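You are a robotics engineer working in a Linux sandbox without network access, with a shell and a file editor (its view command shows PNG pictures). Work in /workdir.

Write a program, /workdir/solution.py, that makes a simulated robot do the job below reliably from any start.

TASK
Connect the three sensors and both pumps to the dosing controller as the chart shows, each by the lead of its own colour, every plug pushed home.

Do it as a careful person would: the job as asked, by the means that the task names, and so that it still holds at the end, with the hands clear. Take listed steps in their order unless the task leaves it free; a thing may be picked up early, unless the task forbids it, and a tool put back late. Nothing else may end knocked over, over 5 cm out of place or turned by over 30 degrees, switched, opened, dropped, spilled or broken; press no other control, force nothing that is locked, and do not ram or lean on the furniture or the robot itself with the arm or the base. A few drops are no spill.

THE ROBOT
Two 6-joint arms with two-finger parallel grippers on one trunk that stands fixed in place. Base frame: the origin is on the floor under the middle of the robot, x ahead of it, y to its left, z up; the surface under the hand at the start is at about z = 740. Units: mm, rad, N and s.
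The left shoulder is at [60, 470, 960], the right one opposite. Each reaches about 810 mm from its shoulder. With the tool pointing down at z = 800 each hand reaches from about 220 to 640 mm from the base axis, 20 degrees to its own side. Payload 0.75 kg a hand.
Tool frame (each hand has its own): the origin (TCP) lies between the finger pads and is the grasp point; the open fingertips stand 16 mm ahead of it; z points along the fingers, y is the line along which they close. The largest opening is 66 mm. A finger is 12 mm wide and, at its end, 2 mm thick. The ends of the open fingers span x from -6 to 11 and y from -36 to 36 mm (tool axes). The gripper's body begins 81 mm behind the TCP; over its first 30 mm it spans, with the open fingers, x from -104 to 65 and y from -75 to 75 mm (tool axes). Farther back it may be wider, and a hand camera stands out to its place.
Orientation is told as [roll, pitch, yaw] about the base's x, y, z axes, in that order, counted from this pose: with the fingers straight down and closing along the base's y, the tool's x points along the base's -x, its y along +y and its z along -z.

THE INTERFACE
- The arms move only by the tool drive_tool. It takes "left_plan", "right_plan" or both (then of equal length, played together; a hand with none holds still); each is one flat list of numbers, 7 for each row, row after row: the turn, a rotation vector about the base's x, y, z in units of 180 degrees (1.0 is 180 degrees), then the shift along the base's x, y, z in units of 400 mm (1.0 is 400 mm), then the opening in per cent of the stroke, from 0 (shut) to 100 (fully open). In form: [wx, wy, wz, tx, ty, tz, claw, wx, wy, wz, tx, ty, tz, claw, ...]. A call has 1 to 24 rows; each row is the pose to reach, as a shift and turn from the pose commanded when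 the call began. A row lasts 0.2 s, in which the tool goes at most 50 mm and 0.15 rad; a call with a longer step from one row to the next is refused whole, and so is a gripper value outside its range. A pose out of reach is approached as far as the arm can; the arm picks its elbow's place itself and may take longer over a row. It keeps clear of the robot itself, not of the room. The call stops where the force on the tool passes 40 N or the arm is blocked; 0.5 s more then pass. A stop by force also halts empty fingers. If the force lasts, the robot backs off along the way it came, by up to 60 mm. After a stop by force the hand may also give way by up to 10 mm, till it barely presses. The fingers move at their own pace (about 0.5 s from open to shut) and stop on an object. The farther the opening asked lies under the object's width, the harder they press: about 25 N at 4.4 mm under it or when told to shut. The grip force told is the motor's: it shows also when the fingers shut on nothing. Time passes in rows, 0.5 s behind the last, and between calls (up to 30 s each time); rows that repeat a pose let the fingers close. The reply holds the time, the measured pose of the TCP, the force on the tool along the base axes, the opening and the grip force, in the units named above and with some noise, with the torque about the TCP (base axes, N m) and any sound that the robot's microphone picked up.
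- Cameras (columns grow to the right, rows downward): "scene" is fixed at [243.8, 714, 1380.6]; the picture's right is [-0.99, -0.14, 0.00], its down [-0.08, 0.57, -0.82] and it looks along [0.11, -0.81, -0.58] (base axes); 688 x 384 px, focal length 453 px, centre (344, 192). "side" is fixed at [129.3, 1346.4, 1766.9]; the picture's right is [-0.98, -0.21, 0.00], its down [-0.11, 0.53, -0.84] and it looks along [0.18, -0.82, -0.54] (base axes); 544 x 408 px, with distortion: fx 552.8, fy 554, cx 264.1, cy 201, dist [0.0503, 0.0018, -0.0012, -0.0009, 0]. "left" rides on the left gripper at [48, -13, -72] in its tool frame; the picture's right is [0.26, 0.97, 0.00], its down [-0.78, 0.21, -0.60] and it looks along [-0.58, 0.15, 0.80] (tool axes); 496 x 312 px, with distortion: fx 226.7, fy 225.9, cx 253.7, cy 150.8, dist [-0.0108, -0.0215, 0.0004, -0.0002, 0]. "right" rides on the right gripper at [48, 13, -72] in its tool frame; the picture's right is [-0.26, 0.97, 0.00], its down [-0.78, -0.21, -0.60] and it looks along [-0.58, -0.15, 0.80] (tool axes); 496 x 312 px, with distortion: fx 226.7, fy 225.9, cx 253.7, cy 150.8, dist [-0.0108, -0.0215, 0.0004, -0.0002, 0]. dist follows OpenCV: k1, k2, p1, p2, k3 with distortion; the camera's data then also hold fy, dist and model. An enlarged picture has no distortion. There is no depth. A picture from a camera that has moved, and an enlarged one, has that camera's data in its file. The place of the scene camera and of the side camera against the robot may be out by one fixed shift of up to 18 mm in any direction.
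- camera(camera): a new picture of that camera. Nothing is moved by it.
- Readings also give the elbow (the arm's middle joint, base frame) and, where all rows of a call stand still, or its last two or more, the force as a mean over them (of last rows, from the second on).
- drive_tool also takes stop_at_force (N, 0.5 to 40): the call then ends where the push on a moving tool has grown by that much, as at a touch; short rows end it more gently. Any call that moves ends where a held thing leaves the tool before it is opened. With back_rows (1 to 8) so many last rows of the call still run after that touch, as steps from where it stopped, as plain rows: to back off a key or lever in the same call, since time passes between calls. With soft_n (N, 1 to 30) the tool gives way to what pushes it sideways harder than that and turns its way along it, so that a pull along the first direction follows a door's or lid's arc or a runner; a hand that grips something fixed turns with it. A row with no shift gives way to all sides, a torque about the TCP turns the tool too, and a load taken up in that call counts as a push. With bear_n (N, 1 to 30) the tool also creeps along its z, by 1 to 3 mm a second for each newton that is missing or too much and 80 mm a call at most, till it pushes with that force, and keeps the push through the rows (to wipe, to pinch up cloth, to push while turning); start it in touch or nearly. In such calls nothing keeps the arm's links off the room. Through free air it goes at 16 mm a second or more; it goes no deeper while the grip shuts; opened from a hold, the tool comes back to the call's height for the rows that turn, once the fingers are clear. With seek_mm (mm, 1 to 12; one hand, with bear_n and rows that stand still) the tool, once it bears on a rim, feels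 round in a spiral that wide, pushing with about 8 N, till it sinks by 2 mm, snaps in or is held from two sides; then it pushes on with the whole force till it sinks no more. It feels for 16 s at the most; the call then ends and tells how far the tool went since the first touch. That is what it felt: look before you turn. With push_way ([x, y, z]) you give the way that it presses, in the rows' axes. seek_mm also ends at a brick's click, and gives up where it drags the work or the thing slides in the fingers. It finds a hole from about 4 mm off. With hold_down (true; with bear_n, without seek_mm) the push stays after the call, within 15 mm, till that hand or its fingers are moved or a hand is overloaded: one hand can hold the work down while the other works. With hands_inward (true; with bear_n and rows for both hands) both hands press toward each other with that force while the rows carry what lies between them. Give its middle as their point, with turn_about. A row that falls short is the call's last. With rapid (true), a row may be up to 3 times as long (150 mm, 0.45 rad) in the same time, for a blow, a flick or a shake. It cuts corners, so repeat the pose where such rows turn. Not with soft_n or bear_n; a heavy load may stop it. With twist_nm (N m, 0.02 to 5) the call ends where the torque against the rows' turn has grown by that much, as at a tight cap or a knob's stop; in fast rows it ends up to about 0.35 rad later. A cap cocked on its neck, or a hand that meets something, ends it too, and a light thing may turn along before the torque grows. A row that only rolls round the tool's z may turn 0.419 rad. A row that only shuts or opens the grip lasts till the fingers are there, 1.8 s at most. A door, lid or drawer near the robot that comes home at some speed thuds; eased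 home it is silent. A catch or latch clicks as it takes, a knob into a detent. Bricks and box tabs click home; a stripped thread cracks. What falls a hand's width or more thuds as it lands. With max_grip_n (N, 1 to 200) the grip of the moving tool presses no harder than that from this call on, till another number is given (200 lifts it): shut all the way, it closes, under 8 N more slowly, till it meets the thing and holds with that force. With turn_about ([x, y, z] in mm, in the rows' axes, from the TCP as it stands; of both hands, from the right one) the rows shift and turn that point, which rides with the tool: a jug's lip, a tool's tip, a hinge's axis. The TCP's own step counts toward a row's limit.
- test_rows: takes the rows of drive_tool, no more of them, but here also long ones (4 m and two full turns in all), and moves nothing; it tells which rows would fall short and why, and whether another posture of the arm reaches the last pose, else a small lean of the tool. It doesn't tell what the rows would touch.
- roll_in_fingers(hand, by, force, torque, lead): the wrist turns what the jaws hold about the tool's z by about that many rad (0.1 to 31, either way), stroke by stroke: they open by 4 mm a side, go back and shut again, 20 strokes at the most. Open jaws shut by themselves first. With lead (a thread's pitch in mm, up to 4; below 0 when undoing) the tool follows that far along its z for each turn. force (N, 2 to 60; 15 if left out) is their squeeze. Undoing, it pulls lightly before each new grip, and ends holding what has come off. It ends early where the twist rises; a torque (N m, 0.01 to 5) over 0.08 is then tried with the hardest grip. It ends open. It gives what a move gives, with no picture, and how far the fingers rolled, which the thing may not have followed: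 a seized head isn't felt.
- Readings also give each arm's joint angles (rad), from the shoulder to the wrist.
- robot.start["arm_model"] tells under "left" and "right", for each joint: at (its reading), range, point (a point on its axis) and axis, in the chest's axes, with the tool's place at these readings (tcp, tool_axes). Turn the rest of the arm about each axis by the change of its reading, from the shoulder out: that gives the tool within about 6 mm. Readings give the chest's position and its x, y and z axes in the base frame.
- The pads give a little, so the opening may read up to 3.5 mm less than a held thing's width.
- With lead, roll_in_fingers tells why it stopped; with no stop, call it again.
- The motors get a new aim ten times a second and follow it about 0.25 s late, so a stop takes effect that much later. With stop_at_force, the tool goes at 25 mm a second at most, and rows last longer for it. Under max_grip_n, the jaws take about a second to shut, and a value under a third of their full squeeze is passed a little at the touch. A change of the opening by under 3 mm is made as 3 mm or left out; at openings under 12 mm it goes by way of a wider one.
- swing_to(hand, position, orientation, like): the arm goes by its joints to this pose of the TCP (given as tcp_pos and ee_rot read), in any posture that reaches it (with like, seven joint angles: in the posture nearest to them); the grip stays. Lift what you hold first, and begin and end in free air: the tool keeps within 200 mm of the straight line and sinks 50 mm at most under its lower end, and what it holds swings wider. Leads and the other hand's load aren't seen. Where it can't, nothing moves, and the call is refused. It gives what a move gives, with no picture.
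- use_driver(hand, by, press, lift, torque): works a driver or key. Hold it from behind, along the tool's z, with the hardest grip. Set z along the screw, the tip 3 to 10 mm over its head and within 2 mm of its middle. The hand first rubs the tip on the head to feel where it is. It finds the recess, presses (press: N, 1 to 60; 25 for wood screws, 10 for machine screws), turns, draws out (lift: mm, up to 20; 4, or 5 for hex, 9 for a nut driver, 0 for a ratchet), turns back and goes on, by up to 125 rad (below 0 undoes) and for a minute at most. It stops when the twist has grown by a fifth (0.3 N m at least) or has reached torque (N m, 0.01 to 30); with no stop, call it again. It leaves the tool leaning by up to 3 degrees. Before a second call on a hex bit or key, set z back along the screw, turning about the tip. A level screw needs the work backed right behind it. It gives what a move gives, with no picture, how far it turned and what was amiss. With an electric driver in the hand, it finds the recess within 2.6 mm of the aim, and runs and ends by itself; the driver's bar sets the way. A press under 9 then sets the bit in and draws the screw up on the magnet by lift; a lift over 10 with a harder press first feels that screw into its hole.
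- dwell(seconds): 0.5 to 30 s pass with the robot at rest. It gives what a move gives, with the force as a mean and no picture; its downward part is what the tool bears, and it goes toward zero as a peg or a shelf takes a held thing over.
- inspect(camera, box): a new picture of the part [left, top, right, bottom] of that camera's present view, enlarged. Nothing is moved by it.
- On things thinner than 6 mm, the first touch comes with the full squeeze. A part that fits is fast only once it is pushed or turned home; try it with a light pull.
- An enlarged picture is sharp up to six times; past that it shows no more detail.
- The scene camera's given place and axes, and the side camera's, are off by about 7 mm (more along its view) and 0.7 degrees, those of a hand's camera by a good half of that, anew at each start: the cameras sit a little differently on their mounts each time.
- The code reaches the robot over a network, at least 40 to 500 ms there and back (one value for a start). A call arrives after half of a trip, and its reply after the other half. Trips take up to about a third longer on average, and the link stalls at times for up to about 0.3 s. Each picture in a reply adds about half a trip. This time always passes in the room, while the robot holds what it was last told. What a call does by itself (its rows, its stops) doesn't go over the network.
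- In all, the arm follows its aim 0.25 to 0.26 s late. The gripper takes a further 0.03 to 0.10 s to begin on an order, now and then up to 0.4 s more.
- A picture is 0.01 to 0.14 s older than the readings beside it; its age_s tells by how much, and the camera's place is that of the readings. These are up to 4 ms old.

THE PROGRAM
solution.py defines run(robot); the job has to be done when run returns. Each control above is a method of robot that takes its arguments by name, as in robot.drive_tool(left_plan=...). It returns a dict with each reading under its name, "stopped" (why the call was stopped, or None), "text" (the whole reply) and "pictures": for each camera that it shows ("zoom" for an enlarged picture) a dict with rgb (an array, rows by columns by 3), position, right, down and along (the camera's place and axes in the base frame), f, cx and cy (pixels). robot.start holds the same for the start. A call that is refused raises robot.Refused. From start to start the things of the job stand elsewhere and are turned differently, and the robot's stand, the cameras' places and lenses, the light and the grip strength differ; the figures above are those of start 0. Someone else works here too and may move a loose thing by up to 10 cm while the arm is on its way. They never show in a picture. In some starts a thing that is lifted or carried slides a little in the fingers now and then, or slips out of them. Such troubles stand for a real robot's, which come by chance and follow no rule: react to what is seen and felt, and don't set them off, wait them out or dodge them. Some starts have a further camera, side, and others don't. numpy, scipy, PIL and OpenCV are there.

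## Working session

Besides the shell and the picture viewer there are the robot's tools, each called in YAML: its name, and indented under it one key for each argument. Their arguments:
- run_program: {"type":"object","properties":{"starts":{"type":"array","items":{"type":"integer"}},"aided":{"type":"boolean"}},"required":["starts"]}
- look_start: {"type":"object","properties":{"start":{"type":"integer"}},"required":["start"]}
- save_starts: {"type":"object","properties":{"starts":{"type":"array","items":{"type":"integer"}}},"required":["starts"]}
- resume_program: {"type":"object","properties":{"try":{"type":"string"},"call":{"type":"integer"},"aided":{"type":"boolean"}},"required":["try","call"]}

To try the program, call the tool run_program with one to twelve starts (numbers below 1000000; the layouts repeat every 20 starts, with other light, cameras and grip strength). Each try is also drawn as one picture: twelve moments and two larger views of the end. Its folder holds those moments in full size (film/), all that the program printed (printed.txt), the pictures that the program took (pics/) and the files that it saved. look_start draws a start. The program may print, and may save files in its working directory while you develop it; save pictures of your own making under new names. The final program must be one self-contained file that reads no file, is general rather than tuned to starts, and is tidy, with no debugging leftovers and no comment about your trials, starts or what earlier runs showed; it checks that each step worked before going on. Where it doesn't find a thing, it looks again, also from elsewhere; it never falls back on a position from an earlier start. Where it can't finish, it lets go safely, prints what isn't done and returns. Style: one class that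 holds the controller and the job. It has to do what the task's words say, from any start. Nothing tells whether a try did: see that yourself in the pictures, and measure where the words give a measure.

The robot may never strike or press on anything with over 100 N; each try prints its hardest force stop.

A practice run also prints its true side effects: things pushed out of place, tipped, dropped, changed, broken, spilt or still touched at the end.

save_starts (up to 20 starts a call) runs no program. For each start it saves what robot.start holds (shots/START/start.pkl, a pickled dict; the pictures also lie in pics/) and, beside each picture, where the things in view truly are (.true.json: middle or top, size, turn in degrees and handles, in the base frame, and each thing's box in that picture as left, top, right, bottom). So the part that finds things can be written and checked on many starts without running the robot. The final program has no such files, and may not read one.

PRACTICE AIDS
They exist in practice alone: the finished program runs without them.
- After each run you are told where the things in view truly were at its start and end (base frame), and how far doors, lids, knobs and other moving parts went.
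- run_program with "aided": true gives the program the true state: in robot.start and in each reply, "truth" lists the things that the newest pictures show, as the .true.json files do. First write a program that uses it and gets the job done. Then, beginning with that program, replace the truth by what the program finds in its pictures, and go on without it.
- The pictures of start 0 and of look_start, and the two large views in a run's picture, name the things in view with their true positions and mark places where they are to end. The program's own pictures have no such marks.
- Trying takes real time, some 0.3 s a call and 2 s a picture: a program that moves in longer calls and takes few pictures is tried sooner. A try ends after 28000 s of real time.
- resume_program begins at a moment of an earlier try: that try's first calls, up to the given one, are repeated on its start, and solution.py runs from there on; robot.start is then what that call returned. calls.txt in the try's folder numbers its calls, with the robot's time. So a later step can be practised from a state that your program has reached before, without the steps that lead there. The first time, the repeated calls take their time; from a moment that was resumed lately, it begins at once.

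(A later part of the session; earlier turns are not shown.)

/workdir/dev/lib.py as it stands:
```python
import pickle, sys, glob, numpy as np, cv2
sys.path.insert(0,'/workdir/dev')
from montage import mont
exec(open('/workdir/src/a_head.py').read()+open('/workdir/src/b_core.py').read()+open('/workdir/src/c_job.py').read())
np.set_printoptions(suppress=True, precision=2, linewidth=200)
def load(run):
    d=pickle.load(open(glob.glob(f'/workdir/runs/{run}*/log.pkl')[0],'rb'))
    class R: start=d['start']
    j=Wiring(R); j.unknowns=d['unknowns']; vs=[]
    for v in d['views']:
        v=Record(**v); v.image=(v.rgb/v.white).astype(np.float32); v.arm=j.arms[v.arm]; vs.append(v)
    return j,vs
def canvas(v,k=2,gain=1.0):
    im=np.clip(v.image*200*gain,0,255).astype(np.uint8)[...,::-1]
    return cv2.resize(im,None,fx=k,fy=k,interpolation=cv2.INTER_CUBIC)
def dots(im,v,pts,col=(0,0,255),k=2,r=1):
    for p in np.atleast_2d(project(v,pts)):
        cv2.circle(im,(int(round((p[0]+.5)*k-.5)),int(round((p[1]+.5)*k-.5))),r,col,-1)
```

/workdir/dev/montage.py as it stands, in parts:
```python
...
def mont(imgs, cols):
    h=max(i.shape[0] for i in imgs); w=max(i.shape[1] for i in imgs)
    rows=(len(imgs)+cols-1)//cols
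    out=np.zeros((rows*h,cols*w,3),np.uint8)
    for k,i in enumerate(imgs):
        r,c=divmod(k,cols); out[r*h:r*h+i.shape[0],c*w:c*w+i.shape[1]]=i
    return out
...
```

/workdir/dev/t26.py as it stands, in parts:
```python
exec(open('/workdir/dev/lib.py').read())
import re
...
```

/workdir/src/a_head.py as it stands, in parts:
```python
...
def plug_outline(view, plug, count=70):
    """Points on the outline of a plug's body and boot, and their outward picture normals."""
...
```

run_program:
  starts: [2,3,4,5,7,8,9,10,12,14,15,17]

```text
start 2: the program ran to its end; ended at 558 s after 363 calls; force stops 0; side effects: none; picture: runs/015_start2/film.png
truly, at the start (base frame, mm): blue lead middle [314.0, 190.0, 743.0]; blue plug middle [257.0, 62.0, 747.0], turned -131.0 degrees; blue plug middle [296.0, 52.0, 747.0], turned 142.0 degrees; yellow lead middle [397.0, 246.0, 743.0]; yellow plug middle [357.0, 115.0, 747.0], turned -92.0 degrees; yellow plug middle [393.0, 104.0, 747.0], turned 88.0 degrees; green lead middle [434.0, 147.0, 743.0]; green plug middle [420.0, 6.0, 747.0], turned -141.0 degrees; green plug middle [459.0, 16.0, 747.0], turned -115.0 degrees; purple lead middle [391.0, -184.0, 743.0]; purple plug middle [302.0, -81.0, 747.0], turned 0.0 degrees; purple plug middle [335.0, -59.0, 747.0], turned 9.0 degrees; red lead middle [506.0, -173.0, 780.0]; red plug middle [444.0, -68.0, 747.0], turned 20.0 degrees; red plug middle [481.0, -51.0, 747.0], turned 23.0 degrees
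truly, at the end (base frame, mm): blue lead middle [399.0, 213.0, 759.0]; blue plug middle [518.0, 100.0, 785.0], turned -11.0 degrees; blue plug middle [518.0, 325.0, 785.0], turned -85.0 degrees; yellow lead middle [394.0, 163.0, 760.0]; yellow plug middle [518.0, 55.0, 785.0], turned 88.0 degrees; yellow plug middle [518.0, 262.0, 785.0], turned 49.0 degrees; green lead middle [409.0, 143.0, 762.0]; green plug middle [518.0, 10.0, 785.0], turned 90.0 degrees; green plug middle [518.0, 199.0, 785.0], turned -96.0 degrees; purple lead middle [390.0, -131.0, 765.0]; purple plug middle [516.0, -50.0, 785.0], turned 98.0 degrees; purple plug middle [516.0, -210.0, 785.0], turned -145.0 degrees; red lead middle [428.0, -218.0, 768.0]; red plug middle [516.0, -100.0, 785.0], turned -154.0 degrees; red plug middle [516.0, -305.0, 785.0], turned 32.0 degrees
all ten plugs are home

start 3: the program ran to its end; ended at 529 s after 369 calls; force stops 0; side effects: none; picture: runs/015_start3/film.png
truly, at the start (base frame, mm): blue lead middle [390.0, 69.0, 748.0]; blue plug middle [295.0, -31.0, 747.0], turned 53.0 degrees; blue plug middle [328.0, -54.0, 747.0], turned 42.0 degrees; yellow lead middle [306.0, 219.0, 743.0]; yellow plug middle [335.0, 83.0, 747.0], turned -52.0 degrees; yellow plug middle [372.0, 96.0, 747.0], turned -163.0 degrees; green lead middle [453.0, 158.0, 743.0]; green plug middle [452.0, 19.0, 747.0], turned 104.0 degrees; green plug middle [492.0, 24.0, 747.0], turned -78.0 degrees; purple lead middle [321.0, -290.0, 743.0]; purple plug middle [294.0, -155.0, 747.0], turned -29.0 degrees; purple plug middle [334.0, -153.0, 747.0], turned -21.0 degrees; red lead middle [390.0, -191.0, 743.0]; red plug middle [426.0, -56.0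, 747.0], turned 67.0 degrees; red plug middle [458.0, -80.0, 747.0], turned 24.0 degrees; lead chart middle [775.0, -213.0, 873.0], turned -75.0 degrees
truly, at the end (base frame, mm): blue lead middle [444.0, 157.0, 776.0]; blue plug middle [518.0, 51.0, 785.0], turned 91.0 degrees; blue plug middle [518.0, 275.0, 785.0], turned 63.0 degrees; yellow lead middle [392.0, 109.0, 761.0]; yellow plug middle [518.0, 5.0, 785.0], turned 89.0 degrees; yellow plug middle [518.0, 212.0, 785.0], turned 132.0 degrees; green lead middle [398.0, 84.0, 760.0]; green plug middle [518.0, -40.0, 785.0], turned 90.0 degrees; green plug middle [518.0, 149.0, 785.0], turned -145.0 degrees; purple lead middle [387.0, -182.0, 762.0]; purple plug middle [516.0, -100.0, 785.0], turned -124.0 degrees; purple plug middle [516.0, -260.0, 785.0], turned -110.0 degrees; red lead middle [395.0, -271.0, 760.0]; red plug middle [516.0, -150.0, 785.0], turned -146.0 degrees; red plug middle [516.0, -355.0, 785.0], turned -90.0 degrees
all ten plugs are home

start 4: the program ran to its end; ended at 609 s after 378 calls; force stops 0; side effects: none; picture: runs/015_start4/film.png
truly, at the start (base frame, mm): blue lead middle [313.0, 72.0, 745.0]; blue plug middle [207.0, -18.0, 747.0], turned 52.0 degrees; blue plug middle [239.0, -42.0, 747.0], turned 40.0 degrees; yellow lead middle [255.0, 273.0, 743.0]; yellow plug middle [304.0, 142.0, 747.0], turned -63.0 degrees; yellow plug middle [339.0, 162.0, 747.0], turned -64.0 degrees; green lead middle [440.0, 132.0, 743.0]; green plug middle [380.0, 17.0, 747.0], turned -113.0 degrees; green plug middle [411.0, -7.0, 747.0], turned 83.0 degrees; purple lead middle [389.0, -283.0, 743.0]; purple plug middle [381.0, -145.0, 747.0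], turned -16.0 degrees; purple plug middle [421.0, -149.0, 747.0], turned 23.0 degrees; red lead middle [379.0, -216.0, 743.0]; red plug middle [355.0, -83.0, 747.0], turned -175.0 degrees; red plug middle [394.0, -79.0, 747.0], turned 178.0 degrees
truly, at the end (base frame, mm): blue lead middle [382.0, 187.0, 773.0]; blue plug middle [468.0, 100.0, 785.0], turned -14.0 degrees; blue plug middle [468.0, 325.0, 785.0], turned -89.0 degrees; yellow lead middle [357.0, 183.0, 767.0]; yellow plug middle [468.0, 55.0, 785.0], turned 88.0 degrees; yellow plug middle [468.0, 262.0, 785.0], turned -125.0 degrees; green lead middle [390.0, 134.0, 767.0]; green plug middle [468.0, 10.0, 785.0], turned 90.0 degrees; green plug middle [468.0, 199.0, 785.0], turned -45.0 degrees; purple lead middle [339.0, -149.0, 765.0]; purple plug middle [466.0, -50.0, 785.0], turned 92.0 degrees; purple plug middle [466.0, -210.0, 785.0], turned -111.0 degrees; red lead middle [367.0, -214.0, 770.0]; red plug middle [466.0, -100.0, 785.0], turned 64.0 degrees; red plug middle [466.0, -305.0, 785.0], turned -93.0 degrees
all ten plugs are home

start 5: the program ran to its end; ended at 584 s after 368 calls; force stops 0; side effects: none; picture: runs/015_start5/film.png
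truly, at the start (base frame, mm): blue lead middle [298.0, 221.0, 743.0]; blue plug middle [276.0, 85.0, 747.0], turned -170.0 degrees; blue plug middle [316.0, 81.0, 747.0], turned 101.0 degrees; yellow lead middle [380.0, 314.0, 743.0]; yellow plug middle [332.0, 184.0, 747.0], turned -88.0 degrees; yellow plug middle [371.0, 175.0, 747.0], turned -73.0 degrees; green lead middle [460.0, 185.0, 743.0]; green plug middle [419.0, 56.0, 747.0], turned -134.0 degrees; green plug middle [457.0, 43.0, 747.0], turned 87.0 degrees; purple lead middle [385.0, -249.0, 743.0]; purple plug middle [339.0, -119.0, 747.0], turned -21.0 degrees; purple plug middle [379.0, -112.0, 747.0], turned 5.0 degrees; red lead middle [406.0, -141.0, 743.0]; red plug middle [367.0, -8.0, 747.0], turned 120.0 degrees; red plug middle [405.0, -21.0, 747.0], turned 20.0 degrees
truly, at the end (base frame, mm): blue lead middle [394.0, 261.0, 763.0]; blue plug middle [518.0, 150.0, 785.0], turned 76.0 degrees; blue plug middle [518.0, 375.0, 785.0], turned -89.0 degrees; yellow lead middle [392.0, 206.0, 762.0]; yellow plug middle [518.0, 105.0, 785.0], turned -162.0 degrees; yellow plug middle [517.0, 312.0, 785.0], turned -140.0 degrees; green lead middle [451.0, 215.0, 771.0]; green plug middle [518.0, 60.0, 785.0], turned 92.0 degrees; green plug middle [518.0, 250.0, 785.0], turned 99.0 degrees; purple lead middle [387.0, -82.0, 762.0]; purple plug middle [516.0, 0.0, 786.0], turned 94.0 degrees; purple plug middle [515.0, -159.0, 785.0], turned -20.0 degrees; red lead middle [453.0, -191.0, 764.0]; red plug middle [516.0, -50.0, 785.0], turned 90.0 degrees; red plug middle [516.0, -255.0, 785.0], turned -92.0 degrees
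all ten plugs are home

start 7: the program ran to its end; ended at 526 s after 416 calls; force stops 0; side effects: none; picture: runs/015_start7/film.png
truly, at the start (base frame, mm): blue lead middle [292.0, 282.0, 743.0]; blue plug middle [254.0, 148.0, 747.0], turned -172.0 degrees; blue plug middle [294.0, 142.0, 747.0], turned 95.0 degrees; yellow lead middle [285.0, 147.0, 747.0]; yellow plug middle [292.0, 9.0, 747.0], turned 123.0 degrees; yellow plug middle [331.0, 17.0, 747.0], turned 96.0 degrees; green lead middle [418.0, 181.0, 743.0]; green plug middle [416.0, 41.0, 747.0], turned -95.0 degrees; green plug middle [456.0, 46.0, 747.0], turned -76.0 degrees; purple lead middle [275.0, -261.0, 743.0]; purple plug middle [316.0, -130.0, 747.0], turned -58.0 degrees; purple plug middle [352.0, -147.0, 747.0], turned -50.0 degrees; red lead middle [367.0, -244.0, 743.0]; red plug middle [420.0, -118.0, 747.0], turned -124.0 degrees; red plug middle [455.0, -139.0, 747.0], turned -131.0 degrees
truly, at the end (base frame, mm): blue lead middle [402.0, 187.0, 773.0]; blue plug middle [518.0, 100.0, 785.0], turned 90.0 degrees; blue plug middle [518.0, 325.0, 785.0], turned 91.0 degrees; yellow lead middle [396.0, 186.0, 766.0]; yellow plug middle [517.0, 56.0, 785.0], turned 93.0 degrees; yellow plug middle [518.0, 262.0, 785.0], turned -148.0 degrees; green lead middle [417.0, 137.0, 772.0]; green plug middle [518.0, 10.0, 785.0], turned 90.0 degrees; green plug middle [518.0, 199.0, 785.0], turned 171.0 degrees; purple lead middle [387.0, -132.0, 762.0]; purple plug middle [516.0, -50.0, 785.0], turned 91.0 degrees; purple plug middle [516.0, -210.0, 785.0], turned 59.0 degrees; red lead middle [393.0, -209.0, 761.0]; red plug middle [516.0, -100.0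, 785.0], turned -47.0 degrees; red plug middle [516.0, -305.0, 785.0], turned -48.0 degrees
connect: the fingers hold 3.2 mm, not a plug
connect: the plug can't be made out between the fingers
tug: the fingers missed the cord
all ten plugs are home

start 8: the program ran to its end; ended at 463 s after 363 calls; force stops 0; side effects: none; picture: runs/015_start8/film.png
truly, at the start (base frame, mm): blue lead middle [308.0, 136.0, 743.0]; blue plug middle [300.0, 0.0, 747.0], turned 151.0 degrees; blue plug middle [340.0, -2.0, 747.0], turned 141.0 degrees; yellow lead middle [452.0, 219.0, 745.0]; yellow plug middle [346.0, 131.0, 747.0], turned -108.0 degrees; yellow plug middle [377.0, 99.0, 747.0], turned -123.0 degrees; green lead middle [469.0, 186.0, 743.0]; green plug middle [435.0, 46.0, 747.0], turned 13.0 degrees; green plug middle [473.0, 51.0, 747.0], turned -18.0 degrees; purple lead middle [279.0, -216.0, 743.0]; purple plug middle [319.0, -85.0, 747.0], turned -58.0 degrees; purple plug middle [355.0, -102.0, 747.0], turned -49.0 degrees; red lead middle [484.0, -205.0, 743.0]; red plug middle [445.0, -79.0, 747.0], turned 119.0 degrees; red plug middle [483.0, -66.0, 747.0], turned 96.0 degrees
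truly, at the end (base frame, mm): blue lead middle [394.0, 208.0, 762.0]; blue plug middle [518.0, 100.0, 785.0], turned -55.0 degrees; blue plug middle [518.0, 325.0, 785.0], turned -32.0 degrees; yellow lead middle [461.0, 193.0, 764.0]; yellow plug middle [518.0, 55.0, 785.0], turned 90.0 degrees; yellow plug middle [518.0, 262.0, 785.0], turned 28.0 degrees; green lead middle [460.0, 159.0, 761.0]; green plug middle [518.0, 10.0, 785.0], turned 90.0 degrees; green plug middle [518.0, 199.0, 785.0], turned 112.0 degrees; purple lead middle [387.0, -131.0, 763.0]; purple plug middle [516.0, -50.0, 785.0], turned 93.0 degrees; purple plug middle [516.0, -210.0, 785.0], turned -167.0 degrees; red lead middle [460.0, -224.0, 764.0]; red plug middle [516.0, -100.0, 786.0], turned 103.0 degrees; red plug middle [515.0, -305.0, 784.0], turned 5.0 degrees
all ten plugs are home

start 9: the program ran to its end; ended at 483 s after 361 calls; force stops 0; side effects: none; picture: runs/015_start9/film.png
truly, at the start (base frame, mm): blue lead middle [338.0, 195.0, 747.0]; blue plug middle [254.0, 85.0, 747.0], turned 55.0 degrees; blue plug middle [289.0, 66.0, 747.0], turned -107.0 degrees; yellow lead middle [323.0, 278.0, 743.0]; yellow plug middle [346.0, 141.0, 747.0], turned -167.0 degrees; yellow plug middle [383.0, 152.0, 747.0], turned -49.0 degrees; green lead middle [387.0, 148.0, 743.0]; green plug middle [434.0, 15.0, 747.0], turned -161.0 degrees; green plug middle [468.0, 36.0, 747.0], turned -122.0 degrees; purple lead middle [278.0, -158.0, 743.0]; purple plug middle [325.0, -29.0, 747.0], turned -60.0 degrees; purple plug middle [360.0, -48.0, 747.0], turned -52.0 degrees; red lead middle [403.0, -252.0, 743.0]; red plug middle [446.0, -122.0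, 747.0], turned -120.0 degrees; red plug middle [482.0, -140.0, 747.0], turned -127.0 degrees
truly, at the end (base frame, mm): blue lead middle [391.0, 214.0, 769.0]; blue plug middle [518.0, 100.0, 785.0], turned -90.0 degrees; blue plug middle [518.0, 325.0, 785.0], turned 27.0 degrees; yellow lead middle [392.0, 163.0, 760.0]; yellow plug middle [518.0, 55.0, 785.0], turned 85.0 degrees; yellow plug middle [518.0, 262.0, 785.0], turned 134.0 degrees; green lead middle [402.0, 139.0, 760.0]; green plug middle [518.0, 10.0, 785.0], turned 90.0 degrees; green plug middle [518.0, 199.0, 785.0], turned 46.0 degrees; purple lead middle [387.0, -132.0, 763.0]; purple plug middle [516.0, -50.0, 785.0], turned 95.0 degrees; purple plug middle [516.0, -210.0, 785.0], turned -151.0 degrees; red lead middle [392.0, -204.0, 761.0]; red plug middle [516.0, -100.0, 785.0], turned -87.0 degrees; red plug middle [516.0, -305.0, 785.0], turned 113.0 degrees
all ten plugs are home

start 10: the program ran to its end; ended at 564 s after 404 calls; force stops 0; side effects: none; picture: runs/015_start10/film.png
truly, at the start (base frame, mm): blue lead middle [303.0, 260.0, 743.0]; blue plug middle [246.0, 132.0, 747.0], turned 100.0 degrees; blue plug middle [279.0, 123.0, 747.0], turned -104.0 degrees; yellow lead middle [318.0, 164.0, 744.0]; yellow plug middle [321.0, 22.0, 747.0], turned 134.0 degrees; yellow plug middle [361.0, 36.0, 747.0], turned -50.0 degrees; green lead middle [490.0, 244.0, 743.0]; green plug middle [434.0, 124.0, 747.0], turned -123.0 degrees; green plug middle [468.0, 104.0, 747.0], turned 84.0 degrees; purple lead middle [270.0, -246.0, 743.0]; purple plug middle [325.0, -120.0, 747.0], turned -61.0 degrees; purple plug middle [359.0, -141.0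, 747.0], turned -55.0 degrees; red lead middle [500.0, -148.0, 743.0]; red plug middle [450.0, -33.0, 747.0], turned 177.0 degrees; red plug middle [483.0, -9.0, 747.0], turned 103.0 degrees; lead chart middle [749.0, -75.0, 873.0], turned -82.0 degrees
truly, at the end (base frame, mm): blue lead middle [411.0, 217.0, 760.0]; blue plug middle [518.0, 100.0, 785.0], turned -55.0 degrees; blue plug middle [518.0, 325.0, 785.0], turned -86.0 degrees; yellow lead middle [448.0, 192.0, 769.0]; yellow plug middle [518.0, 56.0, 785.0], turned 89.0 degrees; yellow plug middle [518.0, 262.0, 785.0], turned 88.0 degrees; green lead middle [397.0, 130.0, 765.0]; green plug middle [518.0, 10.0, 785.0], turned 90.0 degrees; green plug middle [518.0, 199.0, 785.0], turned 105.0 degrees; purple lead middle [387.0, -131.0, 762.0]; purple plug middle [516.0, -50.0, 785.0], turned 92.0 degrees; purple plug middle [516.0, -210.0, 785.0], turned 157.0 degrees; red lead middle [469.0, -238.0, 765.0]; red plug middle [516.0, -305.0, 784.0], turned 57.0 degrees; red plug middle [515.0, -100.0, 786.0], turned -170.0 degrees
connect: something is in the way of the fingers
all ten plugs are home

start 12: the program ran to its end; ended at 451 s after 358 calls; force stops 0; side effects: none; picture: runs/015_start12/film.png
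truly, at the start (base frame, mm): blue lead middle [311.0, 144.0, 743.0]; blue plug middle [266.0, 12.0, 747.0], turned -126.0 degrees; blue plug middle [305.0, 4.0, 747.0], turned -118.0 degrees; yellow lead middle [336.0, 255.0, 744.0]; yellow plug middle [350.0, 118.0, 747.0], turned -78.0 degrees; yellow plug middle [387.0, 125.0, 747.0], turned 7.0 degrees; green lead middle [388.0, 155.0, 744.0]; green plug middle [419.0, 20.0, 747.0], turned 33.0 degrees; green plug middle [457.0, 33.0, 747.0], turned 18.0 degrees; purple lead middle [315.0, -228.0, 743.0]; purple plug middle [318.0, -91.0, 747.0], turned 82.0 degrees; purple plug middle [357.0, -96.0, 747.0], turned -102.0 degrees; red lead middle [360.0, -190.0, 743.0]; red plug middle [413.0, -64.0, 747.0], turned 9.0 degrees; red plug middle [447.0, -84.0, 747.0], turned -2.0 degrees
truly, at the end (base frame, mm): blue lead middle [404.0, 205.0, 776.0]; blue plug middle [518.0, 100.0, 785.0], turned -59.0 degrees; blue plug middle [518.0, 325.0, 785.0], turned 17.0 degrees; yellow lead middle [424.0, 192.0, 771.0]; yellow plug middle [518.0, 55.0, 785.0], turned 90.0 degrees; yellow plug middle [518.0, 262.0, 785.0], turned 116.0 degrees; green lead middle [403.0, 141.0, 759.0]; green plug middle [518.0, 10.0, 785.0], turned 90.0 degrees; green plug middle [518.0, 199.0, 785.0], turned -103.0 degrees; purple lead middle [387.0, -134.0, 762.0]; purple plug middle [516.0, -50.0, 785.0], turned 93.0 degrees; purple plug middle [516.0, -210.0, 785.0], turned -175.0 degrees; red lead middle [391.0, -201.0, 763.0]; red plug middle [516.0, -100.0, 785.0], turned 96.0 degrees; red plug middle [516.0, -305.0, 785.0], turned -111.0 degrees
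all ten plugs are home

start 14: the program ran to its end; ended at 548 s after 400 calls; force stops 0; side effects: none; picture: runs/015_start14/film.png
truly, at the start (base frame, mm): blue lead middle [287.0, 157.0, 744.0]; blue plug middle [206.0, 39.0, 747.0], turned -39.0 degrees; blue plug middle [243.0, 27.0, 747.0], turned -118.0 degrees; yellow lead middle [293.0, 141.0, 744.0]; yellow plug middle [290.0, 2.0, 747.0], turned 86.0 degrees; yellow plug middle [330.0, 7.0, 747.0], turned -63.0 degrees; green lead middle [389.0, 97.0, 743.0]; green plug middle [381.0, -42.0, 747.0], turned -97.0 degrees; green plug middle [421.0, -39.0, 747.0], turned -79.0 degrees; purple lead middle [359.0, -263.0, 743.0]; purple plug middle [265.0, -164.0, 747.0], turned 146.0 degrees; purple plug middle [297.0, -140.0, 747.0], turned 75.0 degrees; red lead middle [323.0, -308.0, 744.0]; red plug middle [349.0, -175.0, 747.0], turned -109.0 degrees; red plug middle [387.0, -185.0, 747.0], turned -113.0 degrees
truly, at the end (base frame, mm): blue lead middle [360.0, 160.0, 761.0]; blue plug middle [468.0, 50.0, 785.0], turned -27.0 degrees; blue plug middle [468.0, 275.0, 785.0], turned -90.0 degrees; yellow lead middle [352.0, 123.0, 758.0]; yellow plug middle [468.0, 5.0, 785.0], turned 91.0 degrees; yellow plug middle [468.0, 212.0, 785.0], turned 167.0 degrees; green lead middle [347.0, 70.0, 762.0]; green plug middle [468.0, -40.0, 785.0], turned 90.0 degrees; green plug middle [468.0, 149.0, 785.0], turned -53.0 degrees; purple lead middle [337.0, -181.0, 764.0]; purple plug middle [465.0, -100.0, 786.0], turned -177.0 degrees; purple plug middle [466.0, -260.0, 785.0], turned 179.0 degrees; red lead middle [342.0, -258.0, 762.0]; red plug middle [466.0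, -150.0, 785.0], turned -162.0 degrees; red plug middle [466.0, -355.0, 785.0], turned -95.0 degrees
all ten plugs are home

start 15: the program ran to its end; ended at 707 s after 392 calls; force stops 1, the hardest at 40 N; side effects: none; picture: runs/015_start15/film.png
truly, at the start (base frame, mm): blue lead middle [342.0, 59.0, 746.0]; blue plug middle [252.0, -43.0, 747.0], turned -131.0 degrees; blue plug middle [284.0, -66.0, 747.0], turned 62.0 degrees; yellow lead middle [298.0, 180.0, 743.0]; yellow plug middle [301.0, 41.0, 747.0], turned -166.0 degrees; yellow plug middle [341.0, 47.0, 747.0], turned -51.0 degrees; green lead middle [498.0, 176.0, 743.0]; green plug middle [447.0, 57.0, 747.0], turned -108.0 degrees; green plug middle [480.0, 35.0, 747.0], turned 88.0 degrees; purple lead middle [354.0, -258.0, 743.0]; purple plug middle [330.0, -123.0, 747.0], turned -31.0 degrees; purple plug middle [370.0, -122.0, 747.0], turned -22.0 degrees; red lead middle [414.0, -168.0, 743.0]; red plug middle [384.0, -32.0, 747.0], turned 94.0 degrees; red plug middle [424.0, -36.0, 747.0], turned 71.0 degrees
truly, at the end (base frame, mm): blue lead middle [426.0, 203.0, 778.0]; blue plug middle [518.0, 100.0, 785.0], turned -92.0 degrees; blue plug middle [518.0, 325.0, 785.0], turned -33.0 degrees; yellow lead middle [393.0, 157.0, 760.0]; yellow plug middle [518.0, 55.0, 785.0], turned 86.0 degrees; yellow plug middle [518.0, 262.0, 785.0], turned -91.0 degrees; green lead middle [449.0, 157.0, 778.0]; green plug middle [518.0, 10.0, 784.0], turned 96.0 degrees; green plug middle [518.0, 199.0, 785.0], turned 118.0 degrees; purple lead middle [386.0, -132.0, 763.0]; purple plug middle [515.0, -50.0, 785.0], turned 93.0 degrees; purple plug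 middle [516.0, -210.0, 785.0], turned -155.0 degrees; red lead middle [453.0, -232.0, 766.0]; red plug middle [515.0, -100.0, 785.0], turned 94.0 degrees; red plug middle [515.0, -305.0, 785.0], turned -146.0 degrees
connect: the arm was stopped: stopped in row 10 (left hand): the force on the tool passed its limit at 40 N (the readings are from after the stop); the commanded pose is now the measured one
all ten plugs are home

start 17: the program ran to its end; ended at 657 s after 470 calls; force stops 0; side effects: none; picture: runs/015_start17/film.png
truly, at the start (base frame, mm): blue lead middle [236.0, 158.0, 743.0]; blue plug middle [204.0, 23.0, 747.0], turned -122.0 degrees; blue plug middle [244.0, 19.0, 747.0], turned -93.0 degrees; yellow lead middle [401.0, 144.0, 744.0]; yellow plug middle [295.0, 49.0, 747.0], turned 99.0 degrees; yellow plug middle [329.0, 29.0, 747.0], turned -166.0 degrees; green lead middle [423.0, 183.0, 744.0]; green plug middle [400.0, 44.0, 747.0], turned -87.0 degrees; green plug middle [442.0, 45.0, 747.0], turned 123.0 degrees; purple lead middle [359.0, -301.0, 743.0]; purple plug middle [296.0, -179.0, 747.0], turned -14.0 degrees; purple plug middle [334.0, -166.0, 747.0], turned -5.0 degrees; red lead middle [460.0, -173.0, 780.0]; red plug middle [393.0, -74.0, 747.0], turned 17.0 degrees; red plug middle [426.0, -52.0, 747.0], turned 63.0 degrees
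truly, at the end (base frame, mm): blue lead middle [344.0, 213.0, 762.0]; blue plug middle [468.0, 100.0, 785.0], turned 75.0 degrees; blue plug middle [468.0, 325.0, 785.0], turned 77.0 degrees; yellow lead middle [408.0, 165.0, 758.0]; yellow plug middle [468.0, 55.0, 785.0], turned -87.0 degrees; yellow plug middle [468.0, 262.0, 785.0], turned 7.0 degrees; green lead middle [349.0, 124.0, 764.0]; green plug middle [468.0, 10.0, 785.0], turned 90.0 degrees; green plug middle [468.0, 199.0, 785.0], turned 92.0 degrees; purple lead middle [336.0, -133.0, 763.0]; purple plug middle [466.0, -50.0, 786.0], turned 101.0 degrees; purple plug middle [463.0, -210.0, 786.0], turned -171.0 degrees; red lead middle [467.0, -245.0, 793.0]; red plug middle [465.0, -102.0, 785.0], turned 78.0 degrees; red plug middle [466.0, -305.0, 785.0], turned 89.0 degrees
connect: the plug is no longer where it was
all ten plugs are home
```

```bash
cd /workdir && python3 dev/sum.py 015 | cut -c1-260 | grep -vE '^c[0-9]+ \w+ \w \([^)]*\) l\S+ t\S+ \$\S+ P[0-9]+\+ (gap|...)=-?0\.[0-9]$' | grep -v '^$'
```

```text
===== 015_start10
c31 red r (467,-20 h125 c0.0) l-24 t22 $6.7 w15.4 P6+ gap=0.1
c65 grd l (467,112 h-120 c0.0) l24 t12 $6.8 w16.0 P4- [SHED c88] P9+ gap=-0.1
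c144 rec r (483,-6 h108 c0.0) l-32 t22 $9.9 w15.1 P8+ gap=-0.8
c297 bld l (327,124 h-114 c0.0) l0 t22 $0.9 P9+ gap=1.0 [AGAIN c327 bld 1.0] P4+
c343 blc l (245,133 h-108 c0.0) l0 t22 $1.4 [XX c350 t490.9 pick: something is in the way of the fingers]
CHECK c383 t536.7 bld=0.0 yed=-0.0 grd=0.0 blc=-0.4 yec=0.4 grc=-0.2 puc=-0.3 rec=-0.7 pud=-0.4 red=-0.0
END plugged 10 setbacks {'blue': 1} calls 405 t 563.6 wall 969 cpu 24
===== 015_start12
CHECK c337 t425.3 bld=-0.1 yed=0.1 grd=0.1 blc=-0.1 yec=0.1 grc=0.1 puc=-0.4 rec=-0.4 pud=-0.4 red=-0.4
END plugged 10 setbacks {} calls 359 t 450.5 wall 781 cpu 21
===== 015_start14
c129 grc l (387,-30 h-88 c0.0) l0 t22 $2.3 P8- [SHED c157] P8+ gap=-0.3
c271 blc l (213,39 h-128 c0.0) l-8 t22 $1.6 P8- [SHED c298] P8+ gap=-0.6
CHECK c379 t520.6 red=-0.3 pud=-0.3 rec=-0.5 puc=-0.6 grc=0.1 yec=0.4 blc=-0.6 grd=-0.0 yed=0.1 bld=-0.2
END plugged 10 setbacks {} calls 401 t 547.6 wall 1009 cpu 21
===== 015_start15
c31 grd l (474,30 h-124 c0.0) l24 t12 $7.6 w15.6 P8+ gap=0.1
c216 yed l (342,50 h-80 c0.2) l0 t22 $0.9 [!40N] [XX c227 t412.7 move: the arm was stopped: stopped in row 10 (left hand): the force on the tool passed its limi] [LAY c228 yed]
CHECK c358 t646.3 bld=-0.1 yed=0.1 grd=0.2 blc=-0.2 yec=-0.4 grc=2.1 [AGAIN c370 grc 2.1] P3+ puc=-0.2 rec=-0.3 pud=-0.4 red=-0.2
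END plugged 10 setbacks {'yellow': 1} calls 393 t 706.4 wall 1104 cpu 24
===== 015_start17
c62 red r (437,-53 h86 c0.0) l-16 t12 $6.5 [LAY c71 red]
c79 grd l (447,45 h-99 c0.0) l32 t12 $9.6 w15.1 P8- [SHED c106] P9+ gap=-0.4
c229 pud r (343,-167 h103 c0.3) l0 t22 $0.0 P7+ gap=2.5 [AGAIN c258 pud 2.5] P4-
c276 red r (326,-164 h97 c0.0) l0 t22 $1.0 [XX c278 t395.7 close_look: the plug is no longer where it was]
c309 red r (338,-169 h90 c0.0) l0 t32 $1.8 P4- [SHED c333] P5+ gap=-0.2
CHECK c417 t588.6 bld=-0.0 yed=-0.3 grd=-0.0 blc=-0.4 yec=-0.2 grc=-0.4 puc=-0.4 rec=None rec=None rec=None [AGAIN c438 rec 2.0] P4- pud=2.3 [AGAIN c454 pud 2.3] P4- red=-0.2
END plugged 10 setbacks {'red': 1} calls 471 t 656.8 wall 1176 cpu 29
===== 015_start2
c162 red r (488,-45 h66 c0.0) l-16 t22 $4.4 P6+ gap=None
CHECK c340 t523.9 red=None red=-0.1 pud=-0.5 rec=-0.4 puc=-0.6 grc=0.4 yec=-0.3 blc=-0.4 grd=-0.1 yed=0.1 bld=-0.1
END plugged 10 setbacks {} calls 364 t 558.3 wall 887 cpu 21
===== 015_start3
CHECK c348 t499.3 bld=0.1 yed=-0.0 grd=-0.2 blc=-0.2 yec=-0.5 grc=-0.1 puc=-0.5 rec=-0.5 pud=-0.4 red=-0.3
END plugged 10 setbacks {} calls 370 t 528.5 wall 941 cpu 22
===== 015_start4
c150 grd l (416,-6 h-127 c0.0) l16 t12 $5.9 [LAY c160 grd]
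CHECK c357 t577.4 bld=-0.1 yed=0.2 grd=-0.1 blc=-0.5 yec=0.3 grc=-0.3 puc=-0.3 rec=-0.6 pud=-0.3 red=-0.5
END plugged 10 setbacks {} calls 379 t 608.4 wall 1001 cpu 27
===== 015_start5
c160 bld l (317,82 h-95 c0.0) l0 t22 $1.0 P9+ gap=None
CHECK c347 t550.7 bld=-0.4 yed=0.4 grd=-0.0 blc=-0.5 yec=-0.3 grc=-0.5 puc=-1.1 rec=-0.8 pud=0.3 red=-0.5
END plugged 10 setbacks {} calls 369 t 583.9 wall 898 cpu 24
===== 015_start7
c322 bld l (309,134 h-86 c1.0) l0 t22 $1.4 [XX c331 t418.2 pick: the fingers hold 3.2 mm, not a plug]
c335 bld l (309,106 h-95 c0.3) l0 t32 $1.8 [XX c345 t437.0 measure_held: the plug can't be made out between the fingers] [LAY c346 bld]
c354 bld l (407,195 h29 c0.0) l0 t12 $2.5 [TUG c354 bl(407,195,747 h29 q1.00 c0.0*)] [tug left [358.6 166.3 754.5] to [298.6 136.3 754.5] length 56] [XX c363 t465.5 tug: the fingers missed the cord]
CHECK c395 t502.1 bld=0.1 yed=-0.0 grd=0.1 blc=-0.6 yec=0.3 grc=-0.5 puc=-0.3 rec=0.3 pud=-0.3 red=-0.3
END plugged 10 setbacks {'blue': 3.5} calls 417 t 526.1 wall 980 cpu 24
===== 015_start8
c33 red r (491,-61 h109 c0.0) l-32 t22 $10.2 w14.5 P9+ gap=0.8
c98 grd l (479,57 h-99 c0.0) l24 t22 $5.3 w15.6 P8+ gap=0.0
CHECK c342 t437.6 red=0.6 pud=-0.3 rec=-0.7 puc=-0.6 grc=0.2 yec=-0.5 blc=-0.3 grd=-0.0 yed=-0.2 bld=0.1
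END plugged 10 setbacks {} calls 364 t 462.5 wall 761 cpu 21
===== 015_start9
CHECK c340 t455.5 bld=-0.0 yed=0.2 grd=0.0 blc=-0.2 yec=-0.3 grc=-0.2 puc=-0.6 rec=-0.5 pud=-0.6 red=-0.6
END plugged 10 setbacks {} calls 362 t 483.2 wall 819 cpu 22
```

```bash
cd /workdir && ls runs/015_start17/film | head -20; cat > dev/show.py <<'E'
exec(open('/workdir/dev/lib.py').read())
run=sys.argv[1]; j,vs=load(run); ims=[]
sel=[]
for a in sys.argv[2:]:
    if a[0]=='c':
        lo,_,hi=a[1:].partition('-'); sel+=[v for v in vs if int(lo)<=v.call<=int(hi or lo)]
    else: sel.append(vs[int(a)])
for v in sel:
    im=canvas(v,1,1.15)
    if hasattr(v,'plug'): dots(im,v,plug_outline(v,v.plug,40)[0],(0,255,255),1,1)
    cv2.putText(im,f'v{v.n} c{v.call} {v.kind}',(5,15),0,0.5,(0,0,255)); ims.append(im)
cv2.imwrite('/workdir/dev/m.png',mont(ims,3 if len(ims)<10 else 4))
E
python3 dev/show.py 015_start17 c229-262 c426-470; awk '/^PLAN c229/,/^PLAN c276/' runs/015_start17/dbg.txt | grep -v '^    move' | cut -c1-130
```

```text
00_0s.png
01_26s.png
02_64s.png
03_89s.png
04_116s.png
05_163s.png
06_204s.png
07_282s.png
08_350s.png
09_433s.png
10_598s.png
11_657s.png
PLAN c229 t326.8 pud right pu(343,-167,747 h103 q0.70 c0.3*) lean 0 tilt 22 cost 0.0
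  close v51 pu(342,-165,745 h103 q0.70 c1.0*) 3 21
  jaws 0 -> 13.3 33.4
  held v52 q0.73 n1 change [-2.6  0.9  1.3] [-1.2  0.1 -0.4]
 INSERT c240 pud roll 0
  rings v53 {'rec': 19, 'pud': 25} local [-0.  -0.   0.1] [ 0. -0.  0.] row [485.2   7.6   0.4] -0.23
  rings v54 {'pud': 25} local [0.4 0.3 0.6] [ 0. -0.  0.] row [485.2   7.6   0.4] -0.23
  held v54 q0.76 n1 change [-0.1  0.  -0. ] [ 0.2 -0.   0.6]
  push from [-2.8  1.4 -0.9] aim [0.  0.3]
   press c248 f0 want [3.5 0.  0.3] tip [ 2.6  0.2 -0. ] F [-10.5, -3.8, 1.6]
   press c249 f6g want [5.6 0.  0.3] tip [ 5.2 -0.  -0.5] F [-11.6, -1.0, 3.8]
   press c250 f13g want [6.7 0.  0.3] tip [ 7.3 -0.3 -0. ] F [-21.4, -4.2, 2.7]
   press c251 f13g want [8.8 0.  0.3] tip [ 8.   0.1 -0.1] F [-15.8, -0.5, 4.9]
   press c252 f17g want [9.5 0.  0.3] tip [ 8.5  0.1 -0.1] F [-26.6, -6.6, 3.8]
   press c253 f21g want [10.   0.   0.3] tip [ 9.6  0.1 -0. ] F [-28.0, -3.9, 7.0]
   press c254 f21g want [11.1  0.   0.3] tip [9.9 0.1 0.1] F [-28.7, -4.4, 5.9]
  PUSH True
  jaws 30 -> 29.6 0.0
  rings v55 {'pud': 25} local [ 0.2  0.3 -0.1] [ 0. -0.  0.] row [485.    7.5   0.5] -0.26
 HOME v55 pud 2.5 q0.79 ring 25 [-2.5  0.2 -0.2] [-1.3  0.4 -1.1]
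 AGAIN c258 pud 2.5
  rings v56 {'pud': 22, 'red': 34} local [-0.1  0.2  0.3] [-0. -0. -0.] row [484.9   7.4   0.4] -0.27
  jaws 0 -> 12.9 32.7
  push from [7.5 0.  0. ] aim [0. 0.]
   press c266 f13g want [9. 0. 0.] tip [ 7.7  0.1 -0.2] F [-21.1, -7.9, 5.2]
   press c267 f17g want [9.2 0.  0. ] tip [ 8.  -0.  -0.2] F [-17.9, -4.1, 5.8]
   press c268 f21g want [9.5 0.  0. ] tip [ 8.7 -0.  -0.2] F [-21.8, -3.9, 6.9]
   press c269 f25g want [10.2  0.   0. ] tip [ 9.   0.1 -0.4] F [-32.3, -12.0, 6.3]
  PUSH False
  jaws 30 -> 29.8 0.0
  table v57 bl(249,20,746 h-95 q0.96 c0.0*) bl(210,24,747 h-96 q0.99 c0.0) pu(298,-185,745 h98 q0.95 c0.0*) re(329,-165,747 h105 q
  table v58 bl(249,20,746 h-95 q0.96 c0.0*) bl(210,24,747 h-96 q0.99 c0.0) pu(297,-183,745 h99 q0.97 c0.0*) re(326,-164,747 h97 q0
PLAN c276 t392.9 red right re(326,-164,747 h97 q0.82 c0.0*) lean 0 tilt 22 cost 1.0
```

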